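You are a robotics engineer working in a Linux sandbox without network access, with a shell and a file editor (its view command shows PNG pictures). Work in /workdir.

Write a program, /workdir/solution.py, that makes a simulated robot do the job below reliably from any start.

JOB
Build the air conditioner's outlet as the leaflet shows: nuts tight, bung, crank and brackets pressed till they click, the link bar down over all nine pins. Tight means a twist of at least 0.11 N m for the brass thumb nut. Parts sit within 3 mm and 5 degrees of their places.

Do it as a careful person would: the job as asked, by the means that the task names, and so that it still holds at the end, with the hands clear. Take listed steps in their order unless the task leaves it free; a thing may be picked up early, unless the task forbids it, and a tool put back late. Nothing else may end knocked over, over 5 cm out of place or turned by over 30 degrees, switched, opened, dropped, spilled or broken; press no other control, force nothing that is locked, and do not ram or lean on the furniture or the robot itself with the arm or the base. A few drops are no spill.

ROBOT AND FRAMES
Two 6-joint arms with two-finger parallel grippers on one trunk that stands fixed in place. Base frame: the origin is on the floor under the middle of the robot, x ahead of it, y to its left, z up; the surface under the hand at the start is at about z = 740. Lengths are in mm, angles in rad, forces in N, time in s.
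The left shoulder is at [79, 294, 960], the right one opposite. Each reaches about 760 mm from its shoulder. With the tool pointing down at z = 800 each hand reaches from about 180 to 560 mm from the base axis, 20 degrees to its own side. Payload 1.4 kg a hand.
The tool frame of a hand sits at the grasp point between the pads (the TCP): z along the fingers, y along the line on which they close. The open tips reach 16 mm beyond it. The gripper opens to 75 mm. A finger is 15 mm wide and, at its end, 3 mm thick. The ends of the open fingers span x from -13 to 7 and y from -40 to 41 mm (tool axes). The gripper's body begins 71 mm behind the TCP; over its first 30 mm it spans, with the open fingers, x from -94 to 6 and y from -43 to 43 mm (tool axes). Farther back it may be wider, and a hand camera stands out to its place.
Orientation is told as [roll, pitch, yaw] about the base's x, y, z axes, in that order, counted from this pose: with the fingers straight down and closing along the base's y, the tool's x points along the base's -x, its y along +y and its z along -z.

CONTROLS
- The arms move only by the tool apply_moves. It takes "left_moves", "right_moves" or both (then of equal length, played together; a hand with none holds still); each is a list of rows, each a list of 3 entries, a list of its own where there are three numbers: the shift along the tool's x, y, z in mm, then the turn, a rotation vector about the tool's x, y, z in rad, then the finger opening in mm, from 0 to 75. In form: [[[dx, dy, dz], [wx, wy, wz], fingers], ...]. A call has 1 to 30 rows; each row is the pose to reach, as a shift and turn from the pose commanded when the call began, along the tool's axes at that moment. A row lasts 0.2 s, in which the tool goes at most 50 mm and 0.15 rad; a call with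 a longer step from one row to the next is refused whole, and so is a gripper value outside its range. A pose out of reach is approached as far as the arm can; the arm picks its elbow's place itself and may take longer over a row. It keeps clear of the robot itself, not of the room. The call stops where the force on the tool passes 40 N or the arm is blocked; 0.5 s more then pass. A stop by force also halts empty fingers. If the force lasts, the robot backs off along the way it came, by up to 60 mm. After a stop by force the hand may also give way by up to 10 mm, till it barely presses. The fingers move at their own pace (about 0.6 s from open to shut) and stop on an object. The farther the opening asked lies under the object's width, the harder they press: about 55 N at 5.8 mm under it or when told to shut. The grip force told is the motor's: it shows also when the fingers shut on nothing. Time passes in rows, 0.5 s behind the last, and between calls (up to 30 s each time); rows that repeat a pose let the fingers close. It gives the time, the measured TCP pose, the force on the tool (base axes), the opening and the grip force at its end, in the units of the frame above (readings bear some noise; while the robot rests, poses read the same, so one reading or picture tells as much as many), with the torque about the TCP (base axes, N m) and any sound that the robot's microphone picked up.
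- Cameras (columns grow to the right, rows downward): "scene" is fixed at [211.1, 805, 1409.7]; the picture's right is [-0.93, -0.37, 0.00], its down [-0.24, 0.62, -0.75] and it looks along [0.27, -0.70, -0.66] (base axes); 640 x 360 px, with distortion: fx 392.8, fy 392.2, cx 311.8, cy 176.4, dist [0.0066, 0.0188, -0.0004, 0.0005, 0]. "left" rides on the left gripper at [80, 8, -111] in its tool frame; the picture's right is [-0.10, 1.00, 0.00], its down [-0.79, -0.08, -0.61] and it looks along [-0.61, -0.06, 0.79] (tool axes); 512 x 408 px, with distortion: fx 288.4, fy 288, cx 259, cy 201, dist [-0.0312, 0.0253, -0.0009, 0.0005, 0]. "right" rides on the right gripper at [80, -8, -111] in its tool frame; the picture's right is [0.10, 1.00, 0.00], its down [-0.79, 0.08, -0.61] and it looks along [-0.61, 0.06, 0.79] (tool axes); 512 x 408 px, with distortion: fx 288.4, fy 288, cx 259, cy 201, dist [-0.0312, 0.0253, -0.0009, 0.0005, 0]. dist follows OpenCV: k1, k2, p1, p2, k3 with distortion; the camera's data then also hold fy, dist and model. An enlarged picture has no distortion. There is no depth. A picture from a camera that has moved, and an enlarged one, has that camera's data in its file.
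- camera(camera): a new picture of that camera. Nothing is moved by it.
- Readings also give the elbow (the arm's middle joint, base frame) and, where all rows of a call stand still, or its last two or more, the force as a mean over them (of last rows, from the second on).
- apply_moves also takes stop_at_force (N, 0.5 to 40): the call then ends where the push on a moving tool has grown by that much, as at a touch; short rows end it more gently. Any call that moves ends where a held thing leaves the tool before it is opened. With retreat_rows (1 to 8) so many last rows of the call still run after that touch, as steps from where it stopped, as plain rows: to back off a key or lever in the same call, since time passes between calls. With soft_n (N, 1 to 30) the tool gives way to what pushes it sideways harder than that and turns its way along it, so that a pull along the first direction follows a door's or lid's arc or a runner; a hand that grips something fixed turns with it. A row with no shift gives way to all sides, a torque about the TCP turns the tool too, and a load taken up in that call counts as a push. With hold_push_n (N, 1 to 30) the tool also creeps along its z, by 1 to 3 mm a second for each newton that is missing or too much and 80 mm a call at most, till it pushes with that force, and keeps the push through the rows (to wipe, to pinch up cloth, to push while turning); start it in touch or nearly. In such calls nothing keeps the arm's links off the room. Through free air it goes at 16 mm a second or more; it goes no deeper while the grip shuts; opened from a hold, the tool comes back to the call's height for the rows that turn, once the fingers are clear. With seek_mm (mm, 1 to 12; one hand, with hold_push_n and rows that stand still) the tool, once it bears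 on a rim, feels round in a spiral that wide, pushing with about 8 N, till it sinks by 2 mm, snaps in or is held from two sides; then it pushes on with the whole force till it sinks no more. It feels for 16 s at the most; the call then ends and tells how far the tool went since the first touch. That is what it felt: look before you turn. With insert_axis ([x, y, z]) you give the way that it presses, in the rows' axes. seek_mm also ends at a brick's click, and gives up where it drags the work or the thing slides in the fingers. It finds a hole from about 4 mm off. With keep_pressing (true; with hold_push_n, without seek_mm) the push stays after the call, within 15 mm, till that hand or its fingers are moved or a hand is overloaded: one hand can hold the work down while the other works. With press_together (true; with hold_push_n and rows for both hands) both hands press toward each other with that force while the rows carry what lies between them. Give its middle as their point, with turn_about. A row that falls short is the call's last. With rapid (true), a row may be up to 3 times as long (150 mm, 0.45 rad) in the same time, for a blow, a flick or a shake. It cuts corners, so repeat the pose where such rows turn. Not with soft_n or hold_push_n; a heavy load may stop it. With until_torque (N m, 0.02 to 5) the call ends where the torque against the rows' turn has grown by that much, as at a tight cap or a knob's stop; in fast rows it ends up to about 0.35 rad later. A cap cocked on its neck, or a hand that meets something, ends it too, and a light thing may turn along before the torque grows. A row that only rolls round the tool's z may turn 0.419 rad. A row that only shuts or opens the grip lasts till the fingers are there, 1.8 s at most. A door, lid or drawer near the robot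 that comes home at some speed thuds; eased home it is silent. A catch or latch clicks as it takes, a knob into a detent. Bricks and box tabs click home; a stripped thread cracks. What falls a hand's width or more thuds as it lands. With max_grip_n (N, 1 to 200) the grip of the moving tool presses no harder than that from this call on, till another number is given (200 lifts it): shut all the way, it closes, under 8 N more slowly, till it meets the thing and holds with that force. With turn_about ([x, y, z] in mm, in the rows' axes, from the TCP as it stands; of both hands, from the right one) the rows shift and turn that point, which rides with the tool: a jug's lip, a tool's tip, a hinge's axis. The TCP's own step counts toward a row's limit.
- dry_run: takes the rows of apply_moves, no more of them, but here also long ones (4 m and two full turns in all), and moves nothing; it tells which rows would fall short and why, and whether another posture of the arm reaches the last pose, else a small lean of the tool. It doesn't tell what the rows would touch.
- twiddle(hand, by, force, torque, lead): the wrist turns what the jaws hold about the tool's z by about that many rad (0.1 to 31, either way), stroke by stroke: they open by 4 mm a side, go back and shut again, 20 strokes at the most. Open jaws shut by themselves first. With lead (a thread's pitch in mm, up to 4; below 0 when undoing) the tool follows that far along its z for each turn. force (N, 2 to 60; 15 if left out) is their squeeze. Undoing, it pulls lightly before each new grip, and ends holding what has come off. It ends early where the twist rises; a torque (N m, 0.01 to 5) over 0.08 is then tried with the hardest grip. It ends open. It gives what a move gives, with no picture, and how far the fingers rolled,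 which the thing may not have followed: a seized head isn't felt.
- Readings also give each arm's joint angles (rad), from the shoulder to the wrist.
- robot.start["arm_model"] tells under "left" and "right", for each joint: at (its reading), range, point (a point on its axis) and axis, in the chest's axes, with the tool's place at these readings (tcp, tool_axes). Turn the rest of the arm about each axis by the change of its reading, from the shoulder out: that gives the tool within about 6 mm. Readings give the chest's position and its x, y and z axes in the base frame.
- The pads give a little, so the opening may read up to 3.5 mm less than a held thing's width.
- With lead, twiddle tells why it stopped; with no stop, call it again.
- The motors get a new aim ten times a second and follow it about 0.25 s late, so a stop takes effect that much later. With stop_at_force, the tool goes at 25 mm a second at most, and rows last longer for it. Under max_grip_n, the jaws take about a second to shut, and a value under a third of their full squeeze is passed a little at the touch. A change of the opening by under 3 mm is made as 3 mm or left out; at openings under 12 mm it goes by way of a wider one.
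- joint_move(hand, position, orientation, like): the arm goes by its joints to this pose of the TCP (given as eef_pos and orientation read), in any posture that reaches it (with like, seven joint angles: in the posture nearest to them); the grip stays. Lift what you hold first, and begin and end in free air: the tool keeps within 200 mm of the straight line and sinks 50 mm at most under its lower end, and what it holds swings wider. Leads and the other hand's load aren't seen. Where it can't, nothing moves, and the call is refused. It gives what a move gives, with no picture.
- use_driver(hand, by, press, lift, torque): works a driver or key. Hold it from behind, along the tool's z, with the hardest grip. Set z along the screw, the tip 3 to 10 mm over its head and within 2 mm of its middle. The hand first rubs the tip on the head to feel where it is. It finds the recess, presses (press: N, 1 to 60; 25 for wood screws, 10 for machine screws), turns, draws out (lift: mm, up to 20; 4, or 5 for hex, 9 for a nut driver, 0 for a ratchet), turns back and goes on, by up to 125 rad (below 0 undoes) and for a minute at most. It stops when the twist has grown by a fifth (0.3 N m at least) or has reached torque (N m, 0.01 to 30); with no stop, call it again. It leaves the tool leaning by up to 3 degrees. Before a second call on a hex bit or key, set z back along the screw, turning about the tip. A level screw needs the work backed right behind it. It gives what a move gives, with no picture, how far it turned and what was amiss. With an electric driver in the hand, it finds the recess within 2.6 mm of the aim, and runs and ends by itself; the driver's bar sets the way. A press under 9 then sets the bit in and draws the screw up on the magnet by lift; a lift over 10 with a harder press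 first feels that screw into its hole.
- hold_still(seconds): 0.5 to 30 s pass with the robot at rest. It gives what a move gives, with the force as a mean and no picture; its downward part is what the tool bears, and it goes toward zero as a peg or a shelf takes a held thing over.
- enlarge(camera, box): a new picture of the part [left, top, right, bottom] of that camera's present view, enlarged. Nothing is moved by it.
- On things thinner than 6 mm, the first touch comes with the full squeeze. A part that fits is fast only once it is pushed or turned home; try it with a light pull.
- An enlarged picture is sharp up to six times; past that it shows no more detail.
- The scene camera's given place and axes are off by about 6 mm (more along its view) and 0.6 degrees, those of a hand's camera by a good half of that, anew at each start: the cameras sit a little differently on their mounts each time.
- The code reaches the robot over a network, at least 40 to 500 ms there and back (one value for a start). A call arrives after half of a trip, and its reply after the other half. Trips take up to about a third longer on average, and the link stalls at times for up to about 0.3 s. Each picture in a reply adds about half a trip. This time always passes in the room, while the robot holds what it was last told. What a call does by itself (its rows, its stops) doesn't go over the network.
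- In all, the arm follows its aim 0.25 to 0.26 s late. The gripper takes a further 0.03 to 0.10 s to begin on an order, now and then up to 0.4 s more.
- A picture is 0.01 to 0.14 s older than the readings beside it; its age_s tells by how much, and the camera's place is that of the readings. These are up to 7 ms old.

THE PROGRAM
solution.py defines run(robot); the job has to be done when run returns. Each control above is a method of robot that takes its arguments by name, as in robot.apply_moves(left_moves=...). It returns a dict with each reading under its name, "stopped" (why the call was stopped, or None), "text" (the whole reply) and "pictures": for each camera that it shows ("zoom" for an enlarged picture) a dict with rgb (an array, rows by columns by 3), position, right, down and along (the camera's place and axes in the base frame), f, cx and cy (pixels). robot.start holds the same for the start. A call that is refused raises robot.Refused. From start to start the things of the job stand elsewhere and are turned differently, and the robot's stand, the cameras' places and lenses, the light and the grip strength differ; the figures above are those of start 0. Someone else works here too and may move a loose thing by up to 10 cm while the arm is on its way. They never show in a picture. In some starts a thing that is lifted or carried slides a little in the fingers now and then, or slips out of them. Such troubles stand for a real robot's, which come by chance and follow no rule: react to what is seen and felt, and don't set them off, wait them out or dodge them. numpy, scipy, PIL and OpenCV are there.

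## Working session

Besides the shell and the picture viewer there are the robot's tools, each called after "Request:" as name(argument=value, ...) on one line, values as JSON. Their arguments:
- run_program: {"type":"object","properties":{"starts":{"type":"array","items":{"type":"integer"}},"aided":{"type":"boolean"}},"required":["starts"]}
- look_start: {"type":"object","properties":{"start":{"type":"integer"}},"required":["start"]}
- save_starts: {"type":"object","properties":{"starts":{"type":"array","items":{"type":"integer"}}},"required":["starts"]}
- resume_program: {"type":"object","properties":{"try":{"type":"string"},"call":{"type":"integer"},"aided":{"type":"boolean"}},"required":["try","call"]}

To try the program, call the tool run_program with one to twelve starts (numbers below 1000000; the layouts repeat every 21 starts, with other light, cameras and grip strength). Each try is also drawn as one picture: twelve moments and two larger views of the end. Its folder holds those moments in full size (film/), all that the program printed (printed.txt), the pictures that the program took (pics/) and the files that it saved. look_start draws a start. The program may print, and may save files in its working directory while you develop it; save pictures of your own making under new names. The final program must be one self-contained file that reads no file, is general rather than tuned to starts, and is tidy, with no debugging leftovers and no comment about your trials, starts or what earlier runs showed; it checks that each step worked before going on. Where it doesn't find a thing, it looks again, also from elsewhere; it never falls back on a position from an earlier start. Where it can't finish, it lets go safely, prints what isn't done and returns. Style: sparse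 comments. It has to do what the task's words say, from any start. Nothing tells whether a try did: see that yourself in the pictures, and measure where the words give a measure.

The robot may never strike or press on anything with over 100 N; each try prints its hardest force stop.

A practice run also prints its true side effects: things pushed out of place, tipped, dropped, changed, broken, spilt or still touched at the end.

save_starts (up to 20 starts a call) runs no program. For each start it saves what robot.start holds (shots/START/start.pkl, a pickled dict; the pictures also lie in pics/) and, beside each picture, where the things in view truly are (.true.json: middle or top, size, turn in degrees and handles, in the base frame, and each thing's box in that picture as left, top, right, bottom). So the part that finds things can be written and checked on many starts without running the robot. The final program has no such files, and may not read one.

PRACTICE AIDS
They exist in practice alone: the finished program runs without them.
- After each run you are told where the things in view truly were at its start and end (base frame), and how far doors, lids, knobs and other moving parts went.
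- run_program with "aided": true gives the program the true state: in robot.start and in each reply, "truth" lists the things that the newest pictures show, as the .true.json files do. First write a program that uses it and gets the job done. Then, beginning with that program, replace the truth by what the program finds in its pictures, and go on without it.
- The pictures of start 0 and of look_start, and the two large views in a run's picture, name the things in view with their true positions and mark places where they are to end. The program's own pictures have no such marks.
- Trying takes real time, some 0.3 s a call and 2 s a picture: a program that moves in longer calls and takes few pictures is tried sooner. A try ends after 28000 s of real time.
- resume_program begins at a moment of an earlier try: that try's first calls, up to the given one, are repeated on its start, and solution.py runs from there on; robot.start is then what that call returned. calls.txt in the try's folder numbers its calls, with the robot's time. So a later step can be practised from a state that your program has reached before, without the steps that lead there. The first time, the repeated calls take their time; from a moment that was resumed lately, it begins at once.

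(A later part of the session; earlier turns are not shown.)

```bash
cd /workdir; tail -c +20001 src/plan.py
```

```text
ove

    def grippable(self, thing, T):
        return self.prices(self.relief(thing), thing.kind, upright(thing.kind, T))[0].min() < np.inf

    def shifts(self, thing):
        """Moves over free ground that start a part on its way to where it is easier to grip, the best first."""
        relief, kind, options = self.relief(thing), thing.kind, []
        pts = apply(thing.T, kind.shape.points[::3])
        pts = pts[pts[:, 2] > pts[:, 2].min() + 3.5]
        steps = level(np.vstack([circle(far, 12) for far in (25, 50, 80)]), 0)
        ways, seen = [[]], set()
        for _ in range(3):
            ways, starts = [], ways * (not options)
            for way, step in [(way, step) for way in starts for step in steps]:
                move = sum(way, step)
                p, cell = thing.middle() + move, tuple(np.round(move / 30))
                swept = np.vstack([pts + move - step * share for share in (0, 0.2, 0.4, 0.6)])
                if way and cell in seen or relief.over(swept, 0) <= 0 or self.scene.inside(p) < 35:
                    continue
                seen.add(cell)
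                ways.append(way + [step])
                cost = self.prices(relief, kind, pose(move) @ upright(kind, thing.T))[0]
                far = shoulder_distance(nearest_hand(p), p)
                if cost.min() < np.inf or 580 < far < shoulder_distance(nearest_hand(p), p - move) - 15:
                    ease = np.log1p(np.isfinite(cost).sum()) - min(cost.min(), 20)
                    options.append((np.linalg.norm(move) / 60 + far / 150 - ease, ways[-1][0]))
        return [move for _, move in sorted(options, key=lambda o: o[0])]

    @contextlib.contextmanager
    def drawn_in(self, far):
        """The scene as it would be with the base that much nearer, and the rack pushed along by it."""
        scene = self.scene
        with self.belief.trial():
            scene.base.T = shift(-far) @ scene.base.T
            for rack in scene.all(RACK):
                push = max(RACK.high[1] + BASE.high[1] - abs(apply(inv(scene.base.T), rack.middle())[1]), 0)
                for thing in [rack] + scene.loose(BAR) + scene.loose(LOUVRE):
                    thing.T = shift(-push * (far > 0)) @ thing.T
            yield

    def shortfall(self, thing, goal, margin=0, dearest=np.inf):
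        """By how much the base lies too far away for the part to be put in its place."""
        for far in range(0, 150, 6):
            with self.drawn_in(far - margin):
                if thing.kind not in SMALL and self.grippable(thing, thing.T):
                    leg = self.leg(thing, goal)
                    served = leg and leg.cost < dearest
                else:
                    served = self.grippable(thing, raised(self.world(goal), LEFT_AT[thing.kind]))
            if served:
                return far
        return 0

    def late_shortfall(self, spare):
        """The same for the long parts, which ask most of the arms' reach; up to spare mm are given for an easier grip."""
        scene, things, far = self.scene, self.scene.things, [0]
        for i, task in enumerate(TASKS):
            if task.kind not in SMALL:
                fitted = [Thing(t.kind, seat=t.seat) for t in TASKS[:i]]
                scene.things = [t for t in things if all(t.kind is not f.kind for f in fitted)] + fitted
                for thing in scene.loose(task.kind):
                    goal = Site(task.seat, scene.base, task.entry, 0)
                    far += [self.shortfall(thing, goal, 6), spare and min(self.shortfall(thing, goal, 6, 8), spare)]
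        scene.things = things
        return max(far)

    def haul(self, far):
        """The hand and the grip with which the base is best slid that much nearer."""
        base, grips = self.scene.base, self.grips(BASE)
        cost = grips.cost
        for share in (0, 1):
            with self.drawn_in(share * far):
                cost = cost + self.prices(self.relief(base), BASE, base.T)[0]
        h, g = np.unravel_index(cost.argmin(), cost.shape)
        return (list(SIDE)[h], grips.G[g], grips.width[g]) if cost[h, g] < np.inf else None

    def stroke(self, nut, centre):
        """The hand, pitch, pad point and the two yaws of the longest clockwise stroke about centre."""
        relief, yaws, best = self.relief(nut), np.arange(-360, 360, 5), (0, None)
        for hand in [h for h in SIDE if shoulder_distance(h, centre) < 760]:
            for pitch in range(0, 51, 5):
                for pad, extra in PADS:
                    Ts = np.array([aimed(centre, yaw, pitch) @ pose(-vec(*pad)) for yaw in yaws[:72]])
                    ok = self.reach(hand, Ts, 25) > 0.07
                    ok[ok] = relief.room(Ts[ok], NUT_OPENING) > 0
                    edges = np.flatnonzero(np.diff(np.concatenate([[0], ok, ok, [0]]))).reshape(-1, 2)
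                    for first, end in edges:
                        worth = min(yaws[end - 1] - yaws[first], 180) - 1.5 * pitch - 30 * extra + 200
                        if worth > best[0] and end - first > 5:
                            middle, half = (yaws[end - 1] + yaws[first]) / 2, min(yaws[end - 1] - yaws[first], 180) / 2
                            best = worth, (hand, pitch, vec(*pad), middle + half, middle - half)
        return best[1]

    def clearings(self, relief, radius):
        """Flat, free spots before each arm and between them."""
        height = relief.height
        edge = cv2.dilate(height, disc(1)) > cv2.erode(height, disc(1)) + 0.3
        inland = cv2.erode(self.scene.table().astype(np.uint8), disc(36 / CELL)) > 0
        fit_for = self.spread(relief, self.scene.bare & inland) & (height == TABLE)
        for thing in self.scene.things:
            if thing.kind in BOARDS:
                fit_for |= np.abs(height - thing.T[2, 3] - BOARDS[thing.kind]) < 0.4
                for x, y, r, _ in HOLLOWS.get(thing.kind, ()):
                    i, j = relief.cells(apply(thing.T, (x, y, 0)))
                    edge[i - r:i + r, j - r:j + r] = True
        free = cv2.distanceTransform((fit_for & ~edge).astype(np.uint8), cv2.DIST_L2, 3)
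        away = cv2.distanceTransform((height < TABLE + 24).astype(np.uint8), cv2.DIST_L2, 3)
        cells = np.argwhere((free > radius)[::4, ::4]) * 4
        worth = np.minimum(free, radius + 15)[tuple(cells.T)] + 0.5 * np.minimum(away, 110)[tuple(cells.T)]
        spots = []
        for wish in [(x, y * s) for x, y in ((330, 300), (450, 300), (330, 70), (450, 70)) for s in (1, -1)] * bool(len(cells)):
            i, j = cells[(worth - 0.4 * np.linalg.norm(cells + relief.low - wish, axis=1)).argmax()]
            spot = vec(*(relief.low + (i, j)), height[i, j])
            spots += [spot] * all(np.linalg.norm(spot - s) > 40 for s in spots)
        return spots

    def sites(self, relief, kind, T, spare_seats):
        """Where a part that lies at T could be set down to be taken anew."""
        sites = []
        yaws = [rot_z(a * DEG) for a in range(0, 360, 30)]
        if kind is VANE:
            holes = [(b, shift(x, y, 5)) for b in self.scene.all(VANE_BLOCK) for x, y in VANE_NESTS]
            for anchor, at in holes + [(self.scene.base, seat) for seat in spare_seats]:
                sites += [Site(at @ yaw, anchor, 10, 0.5) for yaw in yaws]
        if kind is BAR and tilt(T) < 5 * DEG and T[2, 3] < TABLE + 25:
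            sites.append(Site(T @ rot_z(math.pi), None, 0, 1.0))
        if kind is BRACKET:
            sites += [Site(shift(115, y, 4.7) @ rot_z(math.pi / 2), b, 10.3, 0.3) for b in self.scene.all(PARTS_BLOCK) for y in (-25, 25)]
        rests = kind.rests[:{CRANK: 3, BRACKET: 2, MOTOR: 1, BUNG: 2, NUT: 2, VANE: 3}.get(kind, 0)]
        if not kind.turn:
            # A round part that is let go a little aslant rights itself.
            rests = rests + [kind.set_down(rot_y(10 * DEG))]
        level = pose(R=upright(kind, T)[:3, :3])
        if kind in SMALL and level[2, 2] < 0.7 and all(np.linalg.norm(level[2, :3] - r[2, :3]) > 0.15 for r in rests):
            rests = rests + [kind.set_down(level)]
        for spot in self.clearings(relief, 0.6 * kind.radius + 4) if rests else ():
            for rest in rests:
                stands = rest[2, 2] > 0.99
                fee = ({VANE: 9, BRACKET: 2} if stands else {BUNG: 3, NUT: 3, VANE: 3}).get(kind, 0.5)
                sites += [Site(pose(spot) @ yaw @ rest, None, 0, fee)
                          for yaw in yaws[:(kind.turn // 30 or 1) if stands else None]]
        pts = kind.shape.points[::3]
        return [s for s in sites for p in [apply(self.world(s), pts)]
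                if relief.over(p[p[:, 2] > p[:, 2].min() + s.entry + 3.5], 1) > 0]

    def home(self, thing):
        """The site at which the part lies now."""
        board = next((t for t, inside in self.scene.beneath(thing.middle()) if inside > 0), None)
        if board is None or board.kind is RACK:
            return Site(thing.T, None, 0, 0)
        depth = TABLE + BOARDS[board.kind] - apply(thing.T, thing.kind.shape.corners)[:, 2].min()
        return Site(inv(board.T) @ thing.T, board, depth * (depth > 5 and thing.T[2, 2] > 0.98), 0)

    def refuges(self, arm, leg, home, spare_seats):
        """Legs to where the held part can be left the way up that it was; the best hole first, if that is better than any flat place."""
        thing, relief, was = arm.held, self.relief(), self.world(home)
        kind, options = thing.kind, []
        home = home._replace(cost=9 * (kind is VANE and not home.entry and was[2, 2] > 0.9) - 0.5)
        for site in [home] + self.sites(relief, kind, was, spare_seats):
            T = self.world(site)
            ontos = np.array([S for S in likenesses(kind) if (T @ S)[2, :3] @ was[2, :3] > 0.95])
            if len(ontos):
                widths = np.full(len(ontos), leg.width)
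                cost = self.price(relief, arm.hand, T @ ontos @ inv(thing.T), widths, widths - leg.width + leg.first_clear)
                cost += site.cost + shoulder_distance(nearest_hand(T[:3, 3]), T[:3, 3]) / 100
                options.append(leg._replace(site=site, onto=ontos[cost.argmin()], cost=min(cost.min(), 50 + site.cost), last_clear=leg.first_clear))
        options = sorted((o for o in options if o.cost < 40 or o.site is home), key=lambda o: o.cost)
        return options[:1] + [o for o in options[1:] if not o.site.entry][:1]

    @staticmethod
    def world(site):
        return site.T if site.anchor is None else site.anchor.T @ site.T

    def shun(self, leg):
        """A grip that has failed, and those much like it, cost more from now on, and far more after each further failure."""
        self.shunned.append(leg.index)

    def dislike(self, hand, Gs):
        return sum((np.abs(Gs - G)[:, :3, :3].max((1, 2)) < 0.1 for h, G in self.shunned if h == hand), np.zeros(len(Gs))) ** 2

    def pinches(self, thing, relief):
        """Tool poses, as low as there is room, at which the fingers would shut on the part; with width and cost."""
        pts, rows = apply(thing.T, thing.kind.shape.points), []
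        own = Relief([(thing.kind.shape, thing.T, 0)], floor=0)
        for yaw, pitch, roll, ahead in itertools.product(range(-180, 180, 10), (-30, -15, 0, 15, 30, 45, 55), (0, -15, 15),
                                                         (-16, -8, 0, 8, 16)):
            T = lowest = aimed(thing.middle() + apply(rot_z(yaw * DEG), (ahead, 0, -3)), yaw, pitch, roll) @ shift(z=-11)
            width = min(np.ptp(pts @ T[:3, 1]), 60)
            for _ in range(3):
                T = raised(lowest, max(0.2 - relief.room(np.array([lowest] * 2), width + vec(0, SPARES[2])).min(), 0))
                local = apply(inv(T), pts)
                low, high = Grips.shut(local)
                lowest, T, width = *(A @ shift(y=(low + high) / 2) for A in (lowest, T)), high - low
            if 2 < width < 68 and own.room(T[None], width + SPARES[2])[0] > 0:
                near = local[Grips.rim(local) > 1.2]
                a, b = (near[np.abs(near[:, 1] - y) < 0.7][:, ::2] for y in (low, high))
                askew = np.linalg.norm(a[:, None] - b, axis=2).min() / width
                unsure = sum(abs(np.ptp(Grips.shut(local - 2 * way)) - width) > 1.2 for way in vec(T[2, :3], (1, 0, 0), (-1, 0, 0)))
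                rows += [(T, width, 12 * askew + 1.5 * unsure)] * bool(askew < 0.35)
        return rows

    def rough_leg(self, thing):
        """Where none of the usual grips serves: any pinch that will lift the part, and a clearing to leave it in."""
        kind, relief, options = thing.kind, self.relief(thing), []
        rows = self.pinches(thing, relief)
        lying = kind.set_down(pose(R=thing.T[:3, :3]))
        sites = np.array([pose(spot) @ rot_z(a * DEG) @ lying for spot in self.clearings(relief, kind.radius + 5) for a in range(0, 360, 30)])
        if not rows or not len(sites):
            return None
        Ts, widths, costs = map(np.array, zip(*rows))
        Gs, bare = inv(thing.T) @ Ts, Relief([], floor=0)
        for hand in SIDE:
            cost = costs + self.price(relief, hand, Ts, widths, widths) + 3 * self.dislike(hand, Gs)
            for i in [i for i in np.argsort(cost)[:5] if cost[i] < np.inf]:
                drop = max(1 - bare.room((lying @ Gs[i])[None], widths[i] + SPARES[0])[0], 0)
                there, width = raised(sites, drop), np.full(len(sites), widths[i])
                total = cost[i] + drop / 3 + self.price(relief, hand, there @ Gs[i], width, width)
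                total += np.abs([shoulder_distance(hand, T[:3, 3]) - 350 for T in there]) / 50
                options.append(Leg(hand, Gs[i], widths[i], apply(Gs[i], (0, 0, 11)), Site(there[total.argmin()], None, 0, 0),
                                   np.eye(4), total.min(), widths[i], widths[i], (hand, Gs[i])))
        return min((leg for leg in options if leg.cost < np.inf), key=lambda leg: leg.cost, default=None)

    def leg(self, thing, goal, spare_seats=(), detours=True, give=0.0):
        """The first pick and place of the cheapest way to bring the part to the goal.

        With give, the fingertips may come to rest on what lies around the part, that much short of their grip."""
        kind, relief = thing.kind, self.relief(thing)
        grips, like = self.grips(kind), likenesses(kind)
        now, end = upright(kind, thing.T), self.world(goal)
        with relief.lowered(give):
            first, first_like = self.prices(relief, kind, now)
        with relief.lowered(1.5 * (kind is BAR)):
            last, last_like = self.prices(relief, kind, raised(end, LEFT_AT[kind]), weight=4.0 if kind in CLICKING else 2.0)
        last += 2 * grips.cost * (kind in CLICKING)
        carry = np.array([grips.cost + 2.5 + self.dislike(hand, grips.G) for hand in SIDE])
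        total, sites, there = [first + carry + last], [goal], [last_like]
        if total[0].min() > 9 and detours and first.min() < np.inf and last.min() < np.inf:
            between = self.sites(relief, kind, now, spare_seats)
            for only in (np.isfinite(first) | np.isfinite(last), None):
                if between and min(t.min() for t in total) > (9 if only is not None else 18):
                    cost, which = map(np.array, zip(*[self.prices(relief, kind, self.world(s), only) for s in between]))
                    fee = np.array([s.cost + sum(gap(self.world(s), T)[0] for T in (now, end)) / 700 for s in between])[:, None, None]
                    onward = (cost + carry + last).min((1, 2), keepdims=True) + fee
                    for _ in range(2 * (only is None)):
                        onward = np.minimum(onward, (cost + carry + (cost + onward).min(0)).min((1, 2), keepdims=True) + fee)
                    total, sites, there = total + list(first + carry + cost + onward), sites + between, there + list(which)
        s, h, g = np.unravel_index(np.argmin(total), np.shape(total))
        if total[s][h, g] == np.inf:
            return None
        S, onto = inv(thing.T) @ now @ like[first_like[h, g]], like[there[s][h, g]]
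        return Leg(list(SIDE)[h], S @ grips.G[g], grips.width[g], apply(S, grips.centre[g]), sites[s], onto @ inv(S),
                   total[s][h, g], grips.clear(thing.T @ S)[g], grips.clear(self.world(sites[s]) @ onto)[g], (list(SIDE)[h], grips.G[g]))
```

```bash
cd /workdir; cat src/dbg.py; ls runs | tail -15; grep -n "no camera" runs/035_start96/out.txt | head -3; ./lg.sh 035_start96 'FIT vane' 30
```

```text
# ---- debug
import time as _time, traceback as _tb, pickle as _pk
np.set_printoptions(precision=1,suppress=True,linewidth=200)
_OUT=open('out.txt','w'); _N=dict(pic=0,t=0,call=0,job=None); _print=print
def say(*a): _print('%4.0f c%d'%(_N['t'],_N['call']),*a,file=_OUT,flush=True)
def print(*a): say('PRINT',*a); _print(*a)
def _p(T): return '%s y%.0f t%.0f'%(T[:3,3],heading(T)/DEG,tilt(T)/DEG)
def _wrap(cls,name,before=None,after=None):
    f=getattr(cls,name)
    def g(*a,**k):
        if before: before(*a,**k)
        r=f(*a,**k)
        if after: after(r,*a,**k)
        return r
    setattr(cls,name,g)
def _note(r,arm,reply):
    _N['t']=reply['time']; _N['call']+=reply is not arm.robot.start
    ex=[l[:150] for l in reply['text'].split('\n') if not l.startswith(('left_','right_','chest','time','left joints','right joints','stops so far','picture','Picture')) and reply is not arm.robot.start]
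    if ex or _N.get('press'): say('    !',arm.hand[0],'F',arm.force,'M',np.array(reply[arm.hand+'_ft_torque']).round(2).tolist(),'z%.1f'%arm.pose()[2,3],'w',arm.width,*ex)
_wrap(Arm,'note',None,_note)
class _TimeUp(BaseException): pass
def _look(v,arm,*a,**k):
    _N['pic']+=1; _N['call']+=1; v.n=_N['pic']; v.items=[]
    if v.n>_N.get('limit',900): raise _TimeUp()
_FITS=[]
_wrap(Arm,'look',None,_look)
def _snap(v):
    im=(255*(v.raw[:,:,::-1]/255.)**.75).astype(np.uint8)
    for uv,good in v.items:
        for p in uv[::2]: cv2.circle(im,tuple(np.round(p*8).astype(int)),5,(0,255,0) if good else (0,0,255),-1,cv2.LINE_AA,3)
    cv2.putText(im,str(v.n),(4,400),0,.6,(0,255,255),1); cv2.imwrite('v%03d.jpg'%v.n,im,[cv2.IMWRITE_JPEG_QUALITY,80])
def _see(f,S,v,t,least=.55,slip=None):
    if _N.get('quiet') or least==0: return
    T=v.T@inv(S.belief.mount(v.hand))@t.T if t.held else t.T
    _C=inv(v.T); _FITS.append(dict(n=v.n,kind=t.kind.name,held=t.held,C=_C@(v.T@inv(S.belief.mount(v.hand))@f.T if t.held else f.T),cam=v.T,mount=S.belief.mount(v.hand),hand=v.hand,opening=v.opening,score=f.score,amount=f.amount,good=f.good,
        screens=[(next((k.name for k in KINDS if k.shape is s),'beam'),_C@To) for s,To in (() if t.held else S.screens(v,t,T))]))
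    v.items.append((edge_points(t.kind.shape,v,T,screens=() if t.held else S.screens(v,t,T))[1],f.good)); _snap(v)
    say('    v%d'%v.n,'held' if t.held else 'see',t.kind.name,'%.2f/%d s%.0f'%(f.score,f.amount,f.surprise),f.update[2]/MM_DEG,'' if f.good else 'BAD')
_wrap(Scene,'see',None,_see)
def _study(r,S,V):
    _N['quiet']=0
    for t in S.things: say('  thing',t.kind.name,_p(t.T),'w%.2f'%t.worth)
_wrap(Scene,'study',lambda *a:_N.update(quiet=1),_study)
_wrap(Scene,'examine',None,lambda r,S,v,t:say('  examine',t.kind.name,r,_p(t.T),'w%.2f'%t.worth))
_wrap(Scene,'forget',lambda S,t:say('  forget',t.kind.name,_p(t.T)))
_wrap(Belief,'match_fingers',None,lambda r,B,h,V:say('fingers',h,r,B.x[B.part(h,B.MOUNT)]/MM_DEG))
_wrap(Job,'fit',lambda J,t:say('FIT',t.kind.name,t.seat[:3,3],'cpu%.0f'%_time.process_time()),lambda r,J,t:say('FITTED',t.kind.name,'base',_p(J.scene.base.T)))
_wrap(Job,'carry',lambda J,t,l,*_:say(' carry',t.kind.name,l.hand,'w%.1f cost%.1f'%(l.width,l.cost),'from',_p(t.T@l.G),'to',_p(J.planner.world(l.site)@l.onto@l.G),l.site.anchor.kind.name if l.site.anchor else 'table'))
_wrap(Job,'place',lambda J,a,s,o:say(' place w',a.width,a.reply[a.hand+'_grip_force']),lambda r,J,a,s,o:say(' placed F',a.force))
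_wrap(Job,'release',lambda J,a,c:say('   release w',a.width))
_wrap(Job,'lift',None,lambda r,J,a,l:say(' picked inhand',log(a.held.T@l.G)/MM_DEG))
_wrap(Scene,'sort_out',lambda S,v,t:say(' sort_out',_p(t.T)),lambda r,S,v,t:say(' sorted',_p(t.T)))
_wrap(Arm,'trim',lambda a:say('      trim',(a.spun(a.read,a.ahead-a.lead)-a.sent)[:3,3],'%.1f'%(gap(a.read,a.sent)[1]/DEG)))
_wrap(Job,'read_seat',None,lambda r,J,a,t,g:say(' measure',t.kind.name,*([None] if r is None else (r[:3,3],Rotation.from_matrix(r[:3,:3]).as_euler('zyx',True)[::-1])),'ray',unit(apply(inv(J.scene.base.T)@a.pose(),(80,0,-111))-g[:3,3])*10,'base',J.scene.base.T[:2,3],'%.1f'%(heading(J.scene.base.T)/DEG)))
_wrap(Planner,'stroke',None,lambda r,*a:say(' stroke',r))
_wrap(Arm,'press',lambda *a:_N.update(press=1),lambda *a:_N.update(press=0))
_wrap(Job,'put_down',lambda *a:say(' put_back'))
_wrap(Planner,'refuges',None,lambda r,P,*a:say(' refuges',[(_p(P.world(l.site)),l.site.entry,round(l.cost,1)) for l in r]))
_wrap(Planner,'haul',None,lambda r,P,far:say(' haul',far,r and (r[0],_p(P.scene.base.T@r[1]),r[2])))
_wrap(Job,'slide',lambda *a:_N.update(press=1),lambda *a:_N.update(press=0))
_wrap(Job,'survey',lambda *a:_N.update(press=0))
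_wrap(Job,'watch',None,lambda r,J,a,an,g,*_:say('     at',(a.pose()@a.held.T-g)[:3,3],Rotation.from_matrix((a.pose()@a.held.T@inv(g))[:3,:3]).as_rotvec()/DEG,'F',a.force))
_misfit=misfit
def misfit(k,T,g):
    r=_misfit(k,T,g); say('   misfit',np.array(r)); return r
_play=Arm.play
def _pl(a,poses,opening=None,**how):
    r=_play(a,poses,opening,**how)
    if 'until_torque' in how: say('   turn',how,r,len(poses),'F',a.force,'M',a.reply[a.hand+'_ft_torque'],'w',a.width,a.reply[a.hand+'_grip_force'],'yaw%.0f'%(heading(a.pose()@DOWN)/DEG))
    return r
Arm.play=_pl
def run(robot):
    J=_N['job']=Job(robot)
    only=ONLY(robot.start) if 'ONLY' in globals() else None
    if only and isinstance(only[0],str): EXPERIMENT(J,only[0]); only=only[1:]
    if only:
        keep=[id(z) for i in only for z in STEPS[i][1]]; fit0=J.fit; J.fit=lambda t: fit0(t) if id(t.seat) in keep else True; rc=J.recheck; J.recheck=lambda k: rc(k) if {4,5,6}<=set(only) else True
    try: J.run()
    except _TimeUp: print('TIME UP')
    except Exception: say(_tb.format_exc()); _print(_tb.format_exc()[-300:])
    _pk.dump(_FITS,open('fits.pkl','wb')); say('scales',J.belief.x[84:]*100)
    say('END cpu%.0f'%_time.process_time())
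_leg=Planner.leg
_wrap(Planner,'shortfall',lambda *a:_N.update(nodump=1),lambda r,*a:(say(' shortfall',r),_N.update(nodump=0)))
_wrap(Planner,'pull',None,lambda r,P,t,m:say(' pull',t.kind.name,len(m),r and (r[0],r[1],_p(r[2]),r[3])))
_wrap(Job,'drag',lambda *a:_N.update(press=1),lambda *a:_N.update(press=0))
_wrap(Job,'search',lambda J,k:J.scene.missing(k) and say(' search',k.name),None)
def _lg(P,thing,goal,spare=(),detours=True,give=0):
    r=_leg(P,thing,goal,spare,detours,give)
    if r is None and detours and not _N.get('nodump'): _pk.dump((P.belief.x,[(t.kind.name,t.T,t.seat,t is thing) for t in P.scene.things],P.scene.bare,P.scene.strange,P.scene.outline,goal.T),open('nogrip%d.pkl'%_N['call'],'wb'))
    return r
Planner.leg=_lg
032_start89
033_start76
034_start76
035_start107
035_start84
035_start85
035_start88
035_start90
035_start91
035_start92
035_start93
035_start94
035_start95
035_start96
035_start97
586:1211 c604 PRINT again: no camera gets near enough
587:1211 c604 PRINT again: no camera gets near enough
588:1211 c604 PRINT again: no camera gets near enough
1211 c604 FIT vane [-65. 13. 5.] cpu125
1211 c604 PRINT again: no camera gets near enough
1211 c604 PRINT again: no camera gets near enough
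1211 c604 PRINT again: no camera gets near enough
1211 c604 PRINT again: no camera gets near enough
1211 c604 PRINT again: no camera gets near enough
1211 c604 PRINT again: no camera gets near enough
1211 c604 PRINT again: no camera gets near enough
1211 c604 PRINT again: no camera gets near enough
1211 c604 PRINT again: no camera gets near enough
1211 c604 PRINT stopped: the vane could not be fitted
1211 c604 PRINT not done: vane
1211 c604 PRINT not done: vane
1211 c604 PRINT not done: vane
1211 c604 PRINT not done: vane
1211 c604 PRINT not done: vane
1211 c604 PRINT not done: vane
1211 c604 PRINT not done: vane
1211 c604 PRINT not done: vane
1211 c604 PRINT not done: link bar
1211 c604 PRINT not done: bracket
1211 c604 PRINT not done: bracket
1211 c604 PRINT not done: louvre
1227 c606 scales [-0.1 -0.3 -0.1 0. 0.3 0. ]
1227 c606 END cpu132
```

```bash
cd /workdir; cat src/arm.py src/belief.py
```

```text
# ---------------------------------------------------------------- one arm

STIFFNESS = vec(300, 420, 380, 14, 13, 10.2)
SCATTER = np.diag((vec(0.6, 0.6, 0.9, 0.25, 0.25, 0.25) * MM_DEG) ** 2)
PLAY, NEAR_ENOUGH = 0.0025, 0.0007


class Arm:
    """Moves one hand to true poses and takes its pictures.

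    The first joint has play: read and sent tell where its link stands, and its motor is led by that much."""

    def __init__(self, robot, hand, belief):
        self.robot, self.hand, self.belief = robot, hand, belief
        self.clicked = self.dropped = False
        self.link = read_joints(hand, robot.start)[0]
        self.note(robot.start)
        self.sent, self.lead, self.doubt = self.read, self.ahead, 2 * SCATTER
        self.opening = 75.0
        self.held = None

    def note(self, reply):
        self.reply = reply
        self.clicked |= 'snap' in reply['text']
        self.dropped |= 'left the tool' in reply['text']
        read, self.q = read_pose(self.hand, reply), read_joints(self.hand, reply)
        motor = joints(self.hand, read)[0]
        self.q[0] = self.link = np.clip(self.link, motor - PLAY, motor + PLAY)
        self.ahead = motor - self.link
        self.read = self.spun(read, -self.ahead)
        self.width = reply[self.hand + '_opening']
        self.force = vec(*reply[self.hand + '_force'])

    def spun(self, T, angle):
        return about(root(self.hand), vec(0, 0, 0, 0, 0, angle)) @ T

    def pose(self):
        return self.read @ self.belief.error(self.hand, self.q)

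    def aim(self, T):
        """The pose to command so that the hand truly comes to T."""
        q = self.q
        for _ in range(4):
            R = T @ inv(self.belief.error(self.hand, q))
            q = joints(self.hand, R)
        return forward(self.hand, q)

    def play(self, poses, opening=None, **how):
        """Commands these poses, a row each; says whether the hand got through them."""
        if opening is not None:
            self.opening = float(min(max(opening, 0), 75))
        poses = [T for A, B in zip([self.sent] + poses, poses) for T in between(A, B, 45, 0.14)]
        for chunk in (poses[i:i + 30] for i in range(0, len(poses), 30)):
            origin, steps, link = self.spun(self.sent, self.lead), [], self.link
            self.lead = 0.0
            for T, turn in zip(chunk, joints(self.hand, np.array(chunk))[:, 0]):
                if abs(turn - link) > NEAR_ENOUGH:
                    if (turn - link) * self.lead < 0:
                        self.link = link
                    self.lead, link = math.copysign(PLAY, turn - link), turn
                steps.append(log(inv(origin) @ self.spun(T, self.lead)))
            for a, b in zip(steps, steps[1:]):
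                turn = np.linalg.norm(b[3:])
                if turn > 2 and a[3:] @ b[3:] < 0:
                    b[3:] *= 1 - 2 * math.pi / turn
            rows = [[s[:3].tolist(), s[3:].tolist(), self.opening] for s in steps]
            self.note(self.robot.apply_moves(**{self.hand + '_moves': rows}, **how))
            if self.reply['stopped'] or 'out of reach' in self.reply['text']:
                self.sent, self.lead, self.doubt = self.read, self.ahead, 4 * SCATTER
                return not self.reply['stopped'] and gap(self.read, chunk[-1])[0] < 3
            J = carried(np.eye(3), self.sent[:3, 3], chunk[-1][:3, 3])
            self.sent, self.doubt = chunk[-1], J @ self.doubt @ J.T + 0.02 * SCATTER
        return True

    def trim(self):
        """Rows count from the last command, which isn't told; a hand at rest in free air shows it."""
        read = self.spun(self.read, self.ahead - self.lead)
        miss = np.concatenate([(read - self.sent)[:3, 3], log(read @ inv(self.sent))[3:]])
        if miss @ np.linalg.solve(self.doubt + SCATTER, miss) > 50:
            self.doubt = self.doubt + np.outer(miss, miss)
        gain = self.doubt @ np.linalg.inv(self.doubt + SCATTER)
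        self.sent = about(self.sent[:3, 3], gain @ miss) @ self.sent
        self.doubt = self.doubt - gain @ self.doubt

    def stir(self, T, rows):
        """Rows that barely move: the motors close in on their aim only while it changes."""
        return [raised(T, 0.1 * (i % 2)) for i in range(rows, 0, -1)][1:] + [T] if rows else []

    def line(self, T, step=25.0, stir=0, opening=None, **how):
        B = self.aim(T)
        return self.play(between(self.sent, B, step, step / 150) + self.stir(B, stir), opening, **how)

    def swing(self, qs, stir=0, opening=None):
        """Goes by the joints through the postures qs."""
        poses, qa = [], joints(self.hand, self.sent)
        for qb in qs:
            far, turn = np.max([gap(forward(self.hand, qa + (qb - qa) * t), forward(self.hand, qa + (qb - qa) * (t + 0.1)))
                                for t in np.arange(10) / 10], 0)
            n = int(max(far / 4.0, turn / 0.0135)) + 1
            poses += [forward(self.hand, qa + (qb - qa) * (i + 1) / n) for i in range(n)]
            qa = qb
        return not poses or self.play(poses + self.stir(poses[-1], stir), opening)

    def fingers(self, opening, rows=1, **how):
        return self.play([self.sent] * rows, opening, **how)

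    def leverage(self, q, point):
        """The joints' torques for a push of one newton straight down at the point."""
        _, points, axes = joint_lines(self.hand, q)
        return -np.cross(axes, point - points)[:, 2] / 1000

    def press(self, point, most, travel):
        """Pushes straight down at the point, ever harder, till a snap is heard. Joints and links give
        way aslant, so each joint is led on by as much as it will yield."""
        rest, flex = self.sent, self.belief.flex(self.hand)
        torque = self.leverage(joints(self.hand, rest), point)
        local = apply(inv(self.pose()), point)
        drive, sunk, push = 0.0, 0.0, max(self.force[2], 0)

        def lean(wanted):
            nonlocal drive, push
            drive += 0.6 * (wanted - push)
            ok = self.swing([joints(self.hand, raised(rest, -sunk)) + torque * (drive / STIFFNESS + wanted * flex)])
            push = max(self.force[2], 0)
            return ok

        for _ in range(30):
            if self.clicked or push > most or not lean(min(push + 6, most + 2)):
                break
            true = forward(self.hand, joints(self.hand, self.read) - torque * push * flex)
            sunk = np.clip(apply(rest, local)[2] - apply(true, local)[2], 0, travel)
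        if not self.reply['stopped']:
            for _ in range(6):
                if push > 3.5:
                    lean(max(push - 15, 0) * 0.8)
        return self.clicked

    def sees(self, p):
        local = apply(inv(self.pose() @ self.belief.mount(self.hand)), p)
        return 60 < local[2] < 260 and (np.abs(local[:2]) < vec(0.65, 0.5) * local[2]).all()

    def look(self, points=None, most=5.0):
        """A picture; with points, one enlarged as far as they all stay in it."""
        zoom = 1.0
        if points is not None:
            local = apply(inv(self.pose() @ self.belief.mount(self.hand)), points)
            uv = np.clip(local[:, :2] / np.maximum(local[:, 2:], 20) * self.lens[0] + self.lens[1], 0, self.lens[2])
            zoom = min(most, (self.lens[2] / (np.ptp(uv, axis=0) + 1)).min())
        if zoom < 1.25:
            picture = self.robot.camera(camera=self.hand)['pictures'][self.hand]
        else:
            half = self.lens[2] / 2 / zoom
            middle = np.clip((uv.min(0) + uv.max(0)) / 2, half, self.lens[2] - half)
            box = np.concatenate([middle - half, middle + half]).tolist()
            picture = self.robot.enlarge(camera=self.hand, box=box)['pictures']['zoom']
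        view = View(picture, self.belief.mount(self.hand))
        view.hand, view.q, view.read, view.opening, view.load = self.hand, self.q, self.read, self.width, self.held
        view.blocked = silhouette(gripper_solids(self.width), view, np.eye(4), 2 + zoom)
        self.belief.move_to(self.hand, self.q)
        view.T = self.belief.camera(view)
        return view

    @property
    def lens(self):
        picture = self.robot.start['pictures'][self.hand]
        return picture['f'], vec(picture['cx'], picture['cy']), vec(*picture['rgb'].shape[1::-1])


# ---------------------------------------------------------------- where the hands and things truly are

LINK_MASS = (1.0, 1.0, 0.4, 0.35, 0.9)
LINK_CENTRE = ((0, 0, 132), (-50, 0, 120), (0, 0, 60), (0, 0, 20), (15, 0, 70))
JOINT_AXIS = (2, 1, 1, 1, 0, 2)


def joint_lines(hand, q):
    F = frames(hand, q)
    return F, np.array([f[:3, 3] for f in F[:6]]), np.array([f[:3, k] for f, k in zip(F, JOINT_AXIS)])


def weight_torque(hand, q):
    F, points, axes = joint_lines(hand, q)
    torque = np.zeros(6)
    for i, (mass, centre) in enumerate(zip(LINK_MASS, LINK_CENTRE)):
        arm = apply(F[i + 1], centre) - points[:i + 2]
        torque[:i + 2] += 9.81e-3 * mass * (arm[:, 0] * axes[:i + 2, 1] - arm[:, 1] * axes[:i + 2, 0])
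    return torque


def about(point, x):
    """A small motion x, given in the room's axes about point."""
    return pose(point) @ exp(x) @ pose(-point)


def carried(R, origin, p):
    """How p moves with a small motion that is given in the axes R about origin."""
    return np.block([[R, np.cross(R.T, p - origin).T], [np.zeros((3, 3)), R]])


class Belief:
    """One Kalman filter over the joints' errors, the camera mounts and the poses of the things.

    A joint's error is an offset, a sag under weight, a once-a-turn ripple and a local rest that
    fades as the arm moves on; the arm's foot may be off as well."""

    SIZE = 42
    LOCAL, ROOT, MOUNT = slice(24, 30), slice(30, 36), slice(36, 42)
    LOCAL_SPREAD, KEEP = vec(0.08, 0.07, 0.09, 0.15, 0.15, 0.15) * DEG, vec(0.88, 0.96, 0.97, 0.96, 0.93, 0.93)
    MEAN = np.concatenate([vec(0, 0.4, -0.3, 1, 0, 0) * DEG, vec(0, 0.02, 0.1, 0.3, 0.75, 0.2) * DEG, np.zeros(18),
                           vec(0, 0, 0.5, 0, -0.65, 0) * MM_DEG, np.zeros(6)])
    SPREAD = np.concatenate([vec(0.35, 0.2, 0.2, 2, 1.3, 2.3) * DEG, vec(0, 0.02, 0.03, 0.08, 0.2, 0.8) * DEG,
                             np.full(12, 0.12 * DEG), LOCAL_SPREAD, vec(12, 10, 2, 0.15, 0.15, 0.3) * MM_DEG,
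                             vec(3.5, 2.5, 4, 0.3, 0.3, 0.3) * MM_DEG])

    def __init__(self, start):
        self.told = {hand: inv(read_pose(hand, start)) @ camera_pose(start['pictures'][hand]) for hand in SIDE}
        self.first = {hand: i * self.SIZE for i, hand in enumerate(SIDE)}
        self.x = np.concatenate([self.MEAN, self.MEAN, np.zeros(len(SMALL))])
        self.P = np.diag(np.concatenate([self.SPREAD, self.SPREAD, np.full(len(SMALL), 0.01)]) ** 2)
        self.q = {hand: read_joints(hand, start) for hand in SIDE}
        self.things = []
        for hand, q in self.q.items():
            T = forward(hand, q)
            J = self.hand_motion(hand, q, T[:3, 3])[:3]
            J[:, self.part(hand, self.MOUNT)] = 0
            S, noise = J @ self.P @ J.T, np.eye(3) * 4.0 ** 2
            self.learn(J, S + noise, T[:3, 3] - (T @ self.error(hand, q))[:3, 3], 0)

    def part(self, hand, which=slice(0, SIZE)):
        return slice(self.first[hand] + which.start, self.first[hand] + which.stop)

    def fade(self, hand, q):
        return math.exp(-np.linalg.norm(q - self.q[hand]) / 0.6)

    def terms(self, hand, q):
        return np.array([np.ones(6), weight_torque(hand, q), np.sin(q), np.cos(q), np.full(6, self.fade(hand, q))])

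    def flex(self, hand):
        """How far the links bend about each joint, per N m."""
        return np.maximum(self.x[self.part(hand, slice(6, 12))], 0)

    def error(self, hand, q):
        """The true tool pose in the axes of the pose that is read."""
        x = self.x[self.part(hand)]
        dq = (self.terms(hand, q) * x[:30].reshape(5, 6)).sum(0)
        return inv(forward(hand, q)) @ about(root(hand), x[self.ROOT]) @ forward(hand, q + dq)

    def mount(self, hand):
        return exp(self.x[self.part(hand, self.MOUNT)]) @ self.told[hand]

    def camera(self, view):
        return view.read @ self.error(view.hand, view.q) @ self.mount(view.hand)

    def move_to(self, hand, q):
        keep = self.fade(hand, q) * self.KEEP
        k = self.part(hand, self.LOCAL)
        self.x[k] *= keep
        self.P[k] *= keep[:, None]
        self.P[:, k] *= keep
        self.P[k, k] += np.diag(self.LOCAL_SPREAD ** 2) * (1 - keep ** 2)
        self.q[hand] = q

    def slot(self, thing):
        i = len(self.x) + 6 * self.things.index(thing)
        return slice(i, i + 6)

    def put(self, thing, T, spread, axes=None, on=None):
        """Forgets what was known of the thing's pose; with on, the new one is known from that thing's."""
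        if thing not in self.things:
            self.things.append(thing)
            self.P = np.pad(self.P, (0, 6))
        k, F = self.slot(thing), np.eye(len(self.P))
        F[k] = 0
        if on:
            F[k, self.slot(on)] = carried(np.eye(3), on.T[:3, 3], T[:3, 3])
        self.P = F @ self.P @ F.T
        thing.T = T
        self.loosen(thing, spread, axes=axes)

    def forget(self, thing):
        if thing in self.things:
            self.P = np.delete(np.delete(self.P, self.slot(thing), 0), self.slot(thing), 1)
            self.things.remove(thing)

    @contextlib.contextmanager
    def trial(self):
        """What is learnt meanwhile is forgotten afterwards."""
        x, P, things, poses = self.x.copy(), self.P.copy(), list(self.things), [t.T for t in self.things]
        try:
            yield
        finally:
            self.x, self.P, self.things = x, P, things
            for thing, T in zip(things, poses):
                thing.T = T

    def loosen(self, thing, spread, origin=None, axes=None):
        k = self.slot(thing)
        p = thing.T[:3, 3]
        J = carried(np.eye(3) if axes is None else axes[:3, :3], p if origin is None else origin, p)
        self.P[k, k] += J @ np.diag((np.asarray(spread) * MM_DEG) ** 2) @ J.T

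    def reframe(self, thing, hand, q, tool, taken):
        """A held thing's pose is kept in the tool's axes, any other in the room's."""
        self.move_to(hand, q)
        world = thing.T if taken else tool @ thing.T
        J = self.hand_motion(hand, q, world[:3, 3])
        J[:, self.part(hand, self.MOUNT)] = 0
        k, R = self.slot(thing), np.kron(np.eye(2), tool[:3, :3])
        F = np.eye(len(self.P))
        F[k] = R.T @ (F[k] - J) if taken else R @ F[k] + J
        self.P = F @ self.P @ F.T
        thing.T, thing.held = (inv(tool) @ world if taken else world), taken
        self.rescale(thing.kind)

    def rescale(self, kind):
        """How large a small part seems depends on how it is lit and what lies behind it."""
        if kind in SMALL:
            k = 2 * self.SIZE + SMALL.index(kind)
            self.x[k] = self.P[k] = self.P[:, k] = 0
            self.P[k, k] = (0.015 if kind is VANE else 0.01) ** 2

    def hand_motion(self, hand, q, p):
        """How a point p that rides with the camera moves as each unknown changes."""
        F, points, axes = joint_lines(hand, q)
        joint = np.vstack([np.cross(axes, p - points).T, axes.T])
        J = np.zeros((6, len(self.P)))
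        J[:, self.part(hand)] = np.hstack([joint * t for t in self.terms(hand, q)] +
                                          [carried(np.eye(3), root(hand), p), carried(F[6][:3, :3], F[6][:3, 3], p)])
        return J

    def learn(self, J, S, motion, cov):
        K = self.P @ J.T @ np.linalg.inv(S)
        step = K @ motion
        self.P -= K @ (S - cov) @ K.T
        self.P = (self.P + self.P.T) / 2
        self.x += step[:len(self.x)]
        for thing in self.things:
            thing.T = about(thing.T[:3, 3], step[self.slot(thing)]) @ thing.T

    def match(self, view, thing, screens=()):
        """Fits the thing in the picture; the result goes to accept if it is good."""
        if thing.held:
            view.T = self.mount(view.hand)
            J = np.zeros((6, len(self.P)))
            J[:, self.part(view.hand, self.MOUNT)] = -carried(np.eye(3), np.zeros(3), thing.T[:3, 3])
        else:
            view.T = self.camera(view)
            J = -self.hand_motion(view.hand, view.q, thing.T[:3, 3])
        J[:, self.slot(thing)] = np.eye(6)
        T, ray = thing.T, thing.middle() - view.T[:3, 3]
        if thing.kind in SMALL:
            scale = 2 * self.SIZE + SMALL.index(thing.kind)
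            T, J[:3, scale] = pose(ray * self.x[scale]) @ T, ray
        S = J @ self.P @ J.T + np.diag((thing.kind.blur * MM_DEG) ** 2)
        S[:3, :3] += np.outer(ray, ray) * thing.kind.scale_blur ** 2
        pivot = pose(R=thing.T[:3, :3].T)
        tint = None if view.colours is None else view.colours == thing.kind.colour
        found = locate(thing.kind.shape, view, T, S, pivot, tint, dark=thing.kind.dark, screens=screens)
        found.update = J, S, log(inv(T @ pivot) @ found.T @ pivot), found.cov
        found.surprise = found.update[2] @ np.linalg.solve(S, found.update[2])
        view.T = self.camera(view)
        return found

    def accept(self, view, found):
        self.learn(*found.update)
        view.T = self.camera(view)

    def fit_fingers(self, hand, views, deeper):
        """The fingers' worst fit in these pictures, if the camera is first thought to sit that much deeper."""
        J, scores = np.zeros((6, len(self.P))), []
        k = self.part(hand, self.MOUNT)
        J[:, k] = -np.eye(6)
        self.x[k][:3] += deeper * self.told[hand][:3, 2]
        for view in views:
            tips = Shape([s for s in finger_solids(view.opening) if s[0][0, 2] > -40], step=1.5)
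            tips.keep((tips.points[:, 2] > -28) & (np.abs(tips.points[:, 2] + 11.4) > 0.05))
            view.T = self.mount(hand)
            view.blocked[:] = False
            S = J @ self.P @ J.T + np.diag((0.08 * MM_DEG) ** 2)
            found = locate(tips, view, np.eye(4), S, np.eye(4), dark=1, outline=True)
            self.learn(J, S, log(found.T), found.cov)
            scores.append(found.score)
        return min(scores)

    def match_fingers(self, hand, views):
        """Finds the camera's true mount from the fingers in its pictures."""
        scores = {}
        for deeper in (6, 0, 12, -6):
            if max(scores.values(), default=0) < 0.8:
                with self.trial():
                    scores[deeper] = self.fit_fingers(hand, views, deeper)
        best = max(scores, key=scores.get)
        return scores[best] > 0.55 and self.fit_fingers(hand, views, best) > 0
```

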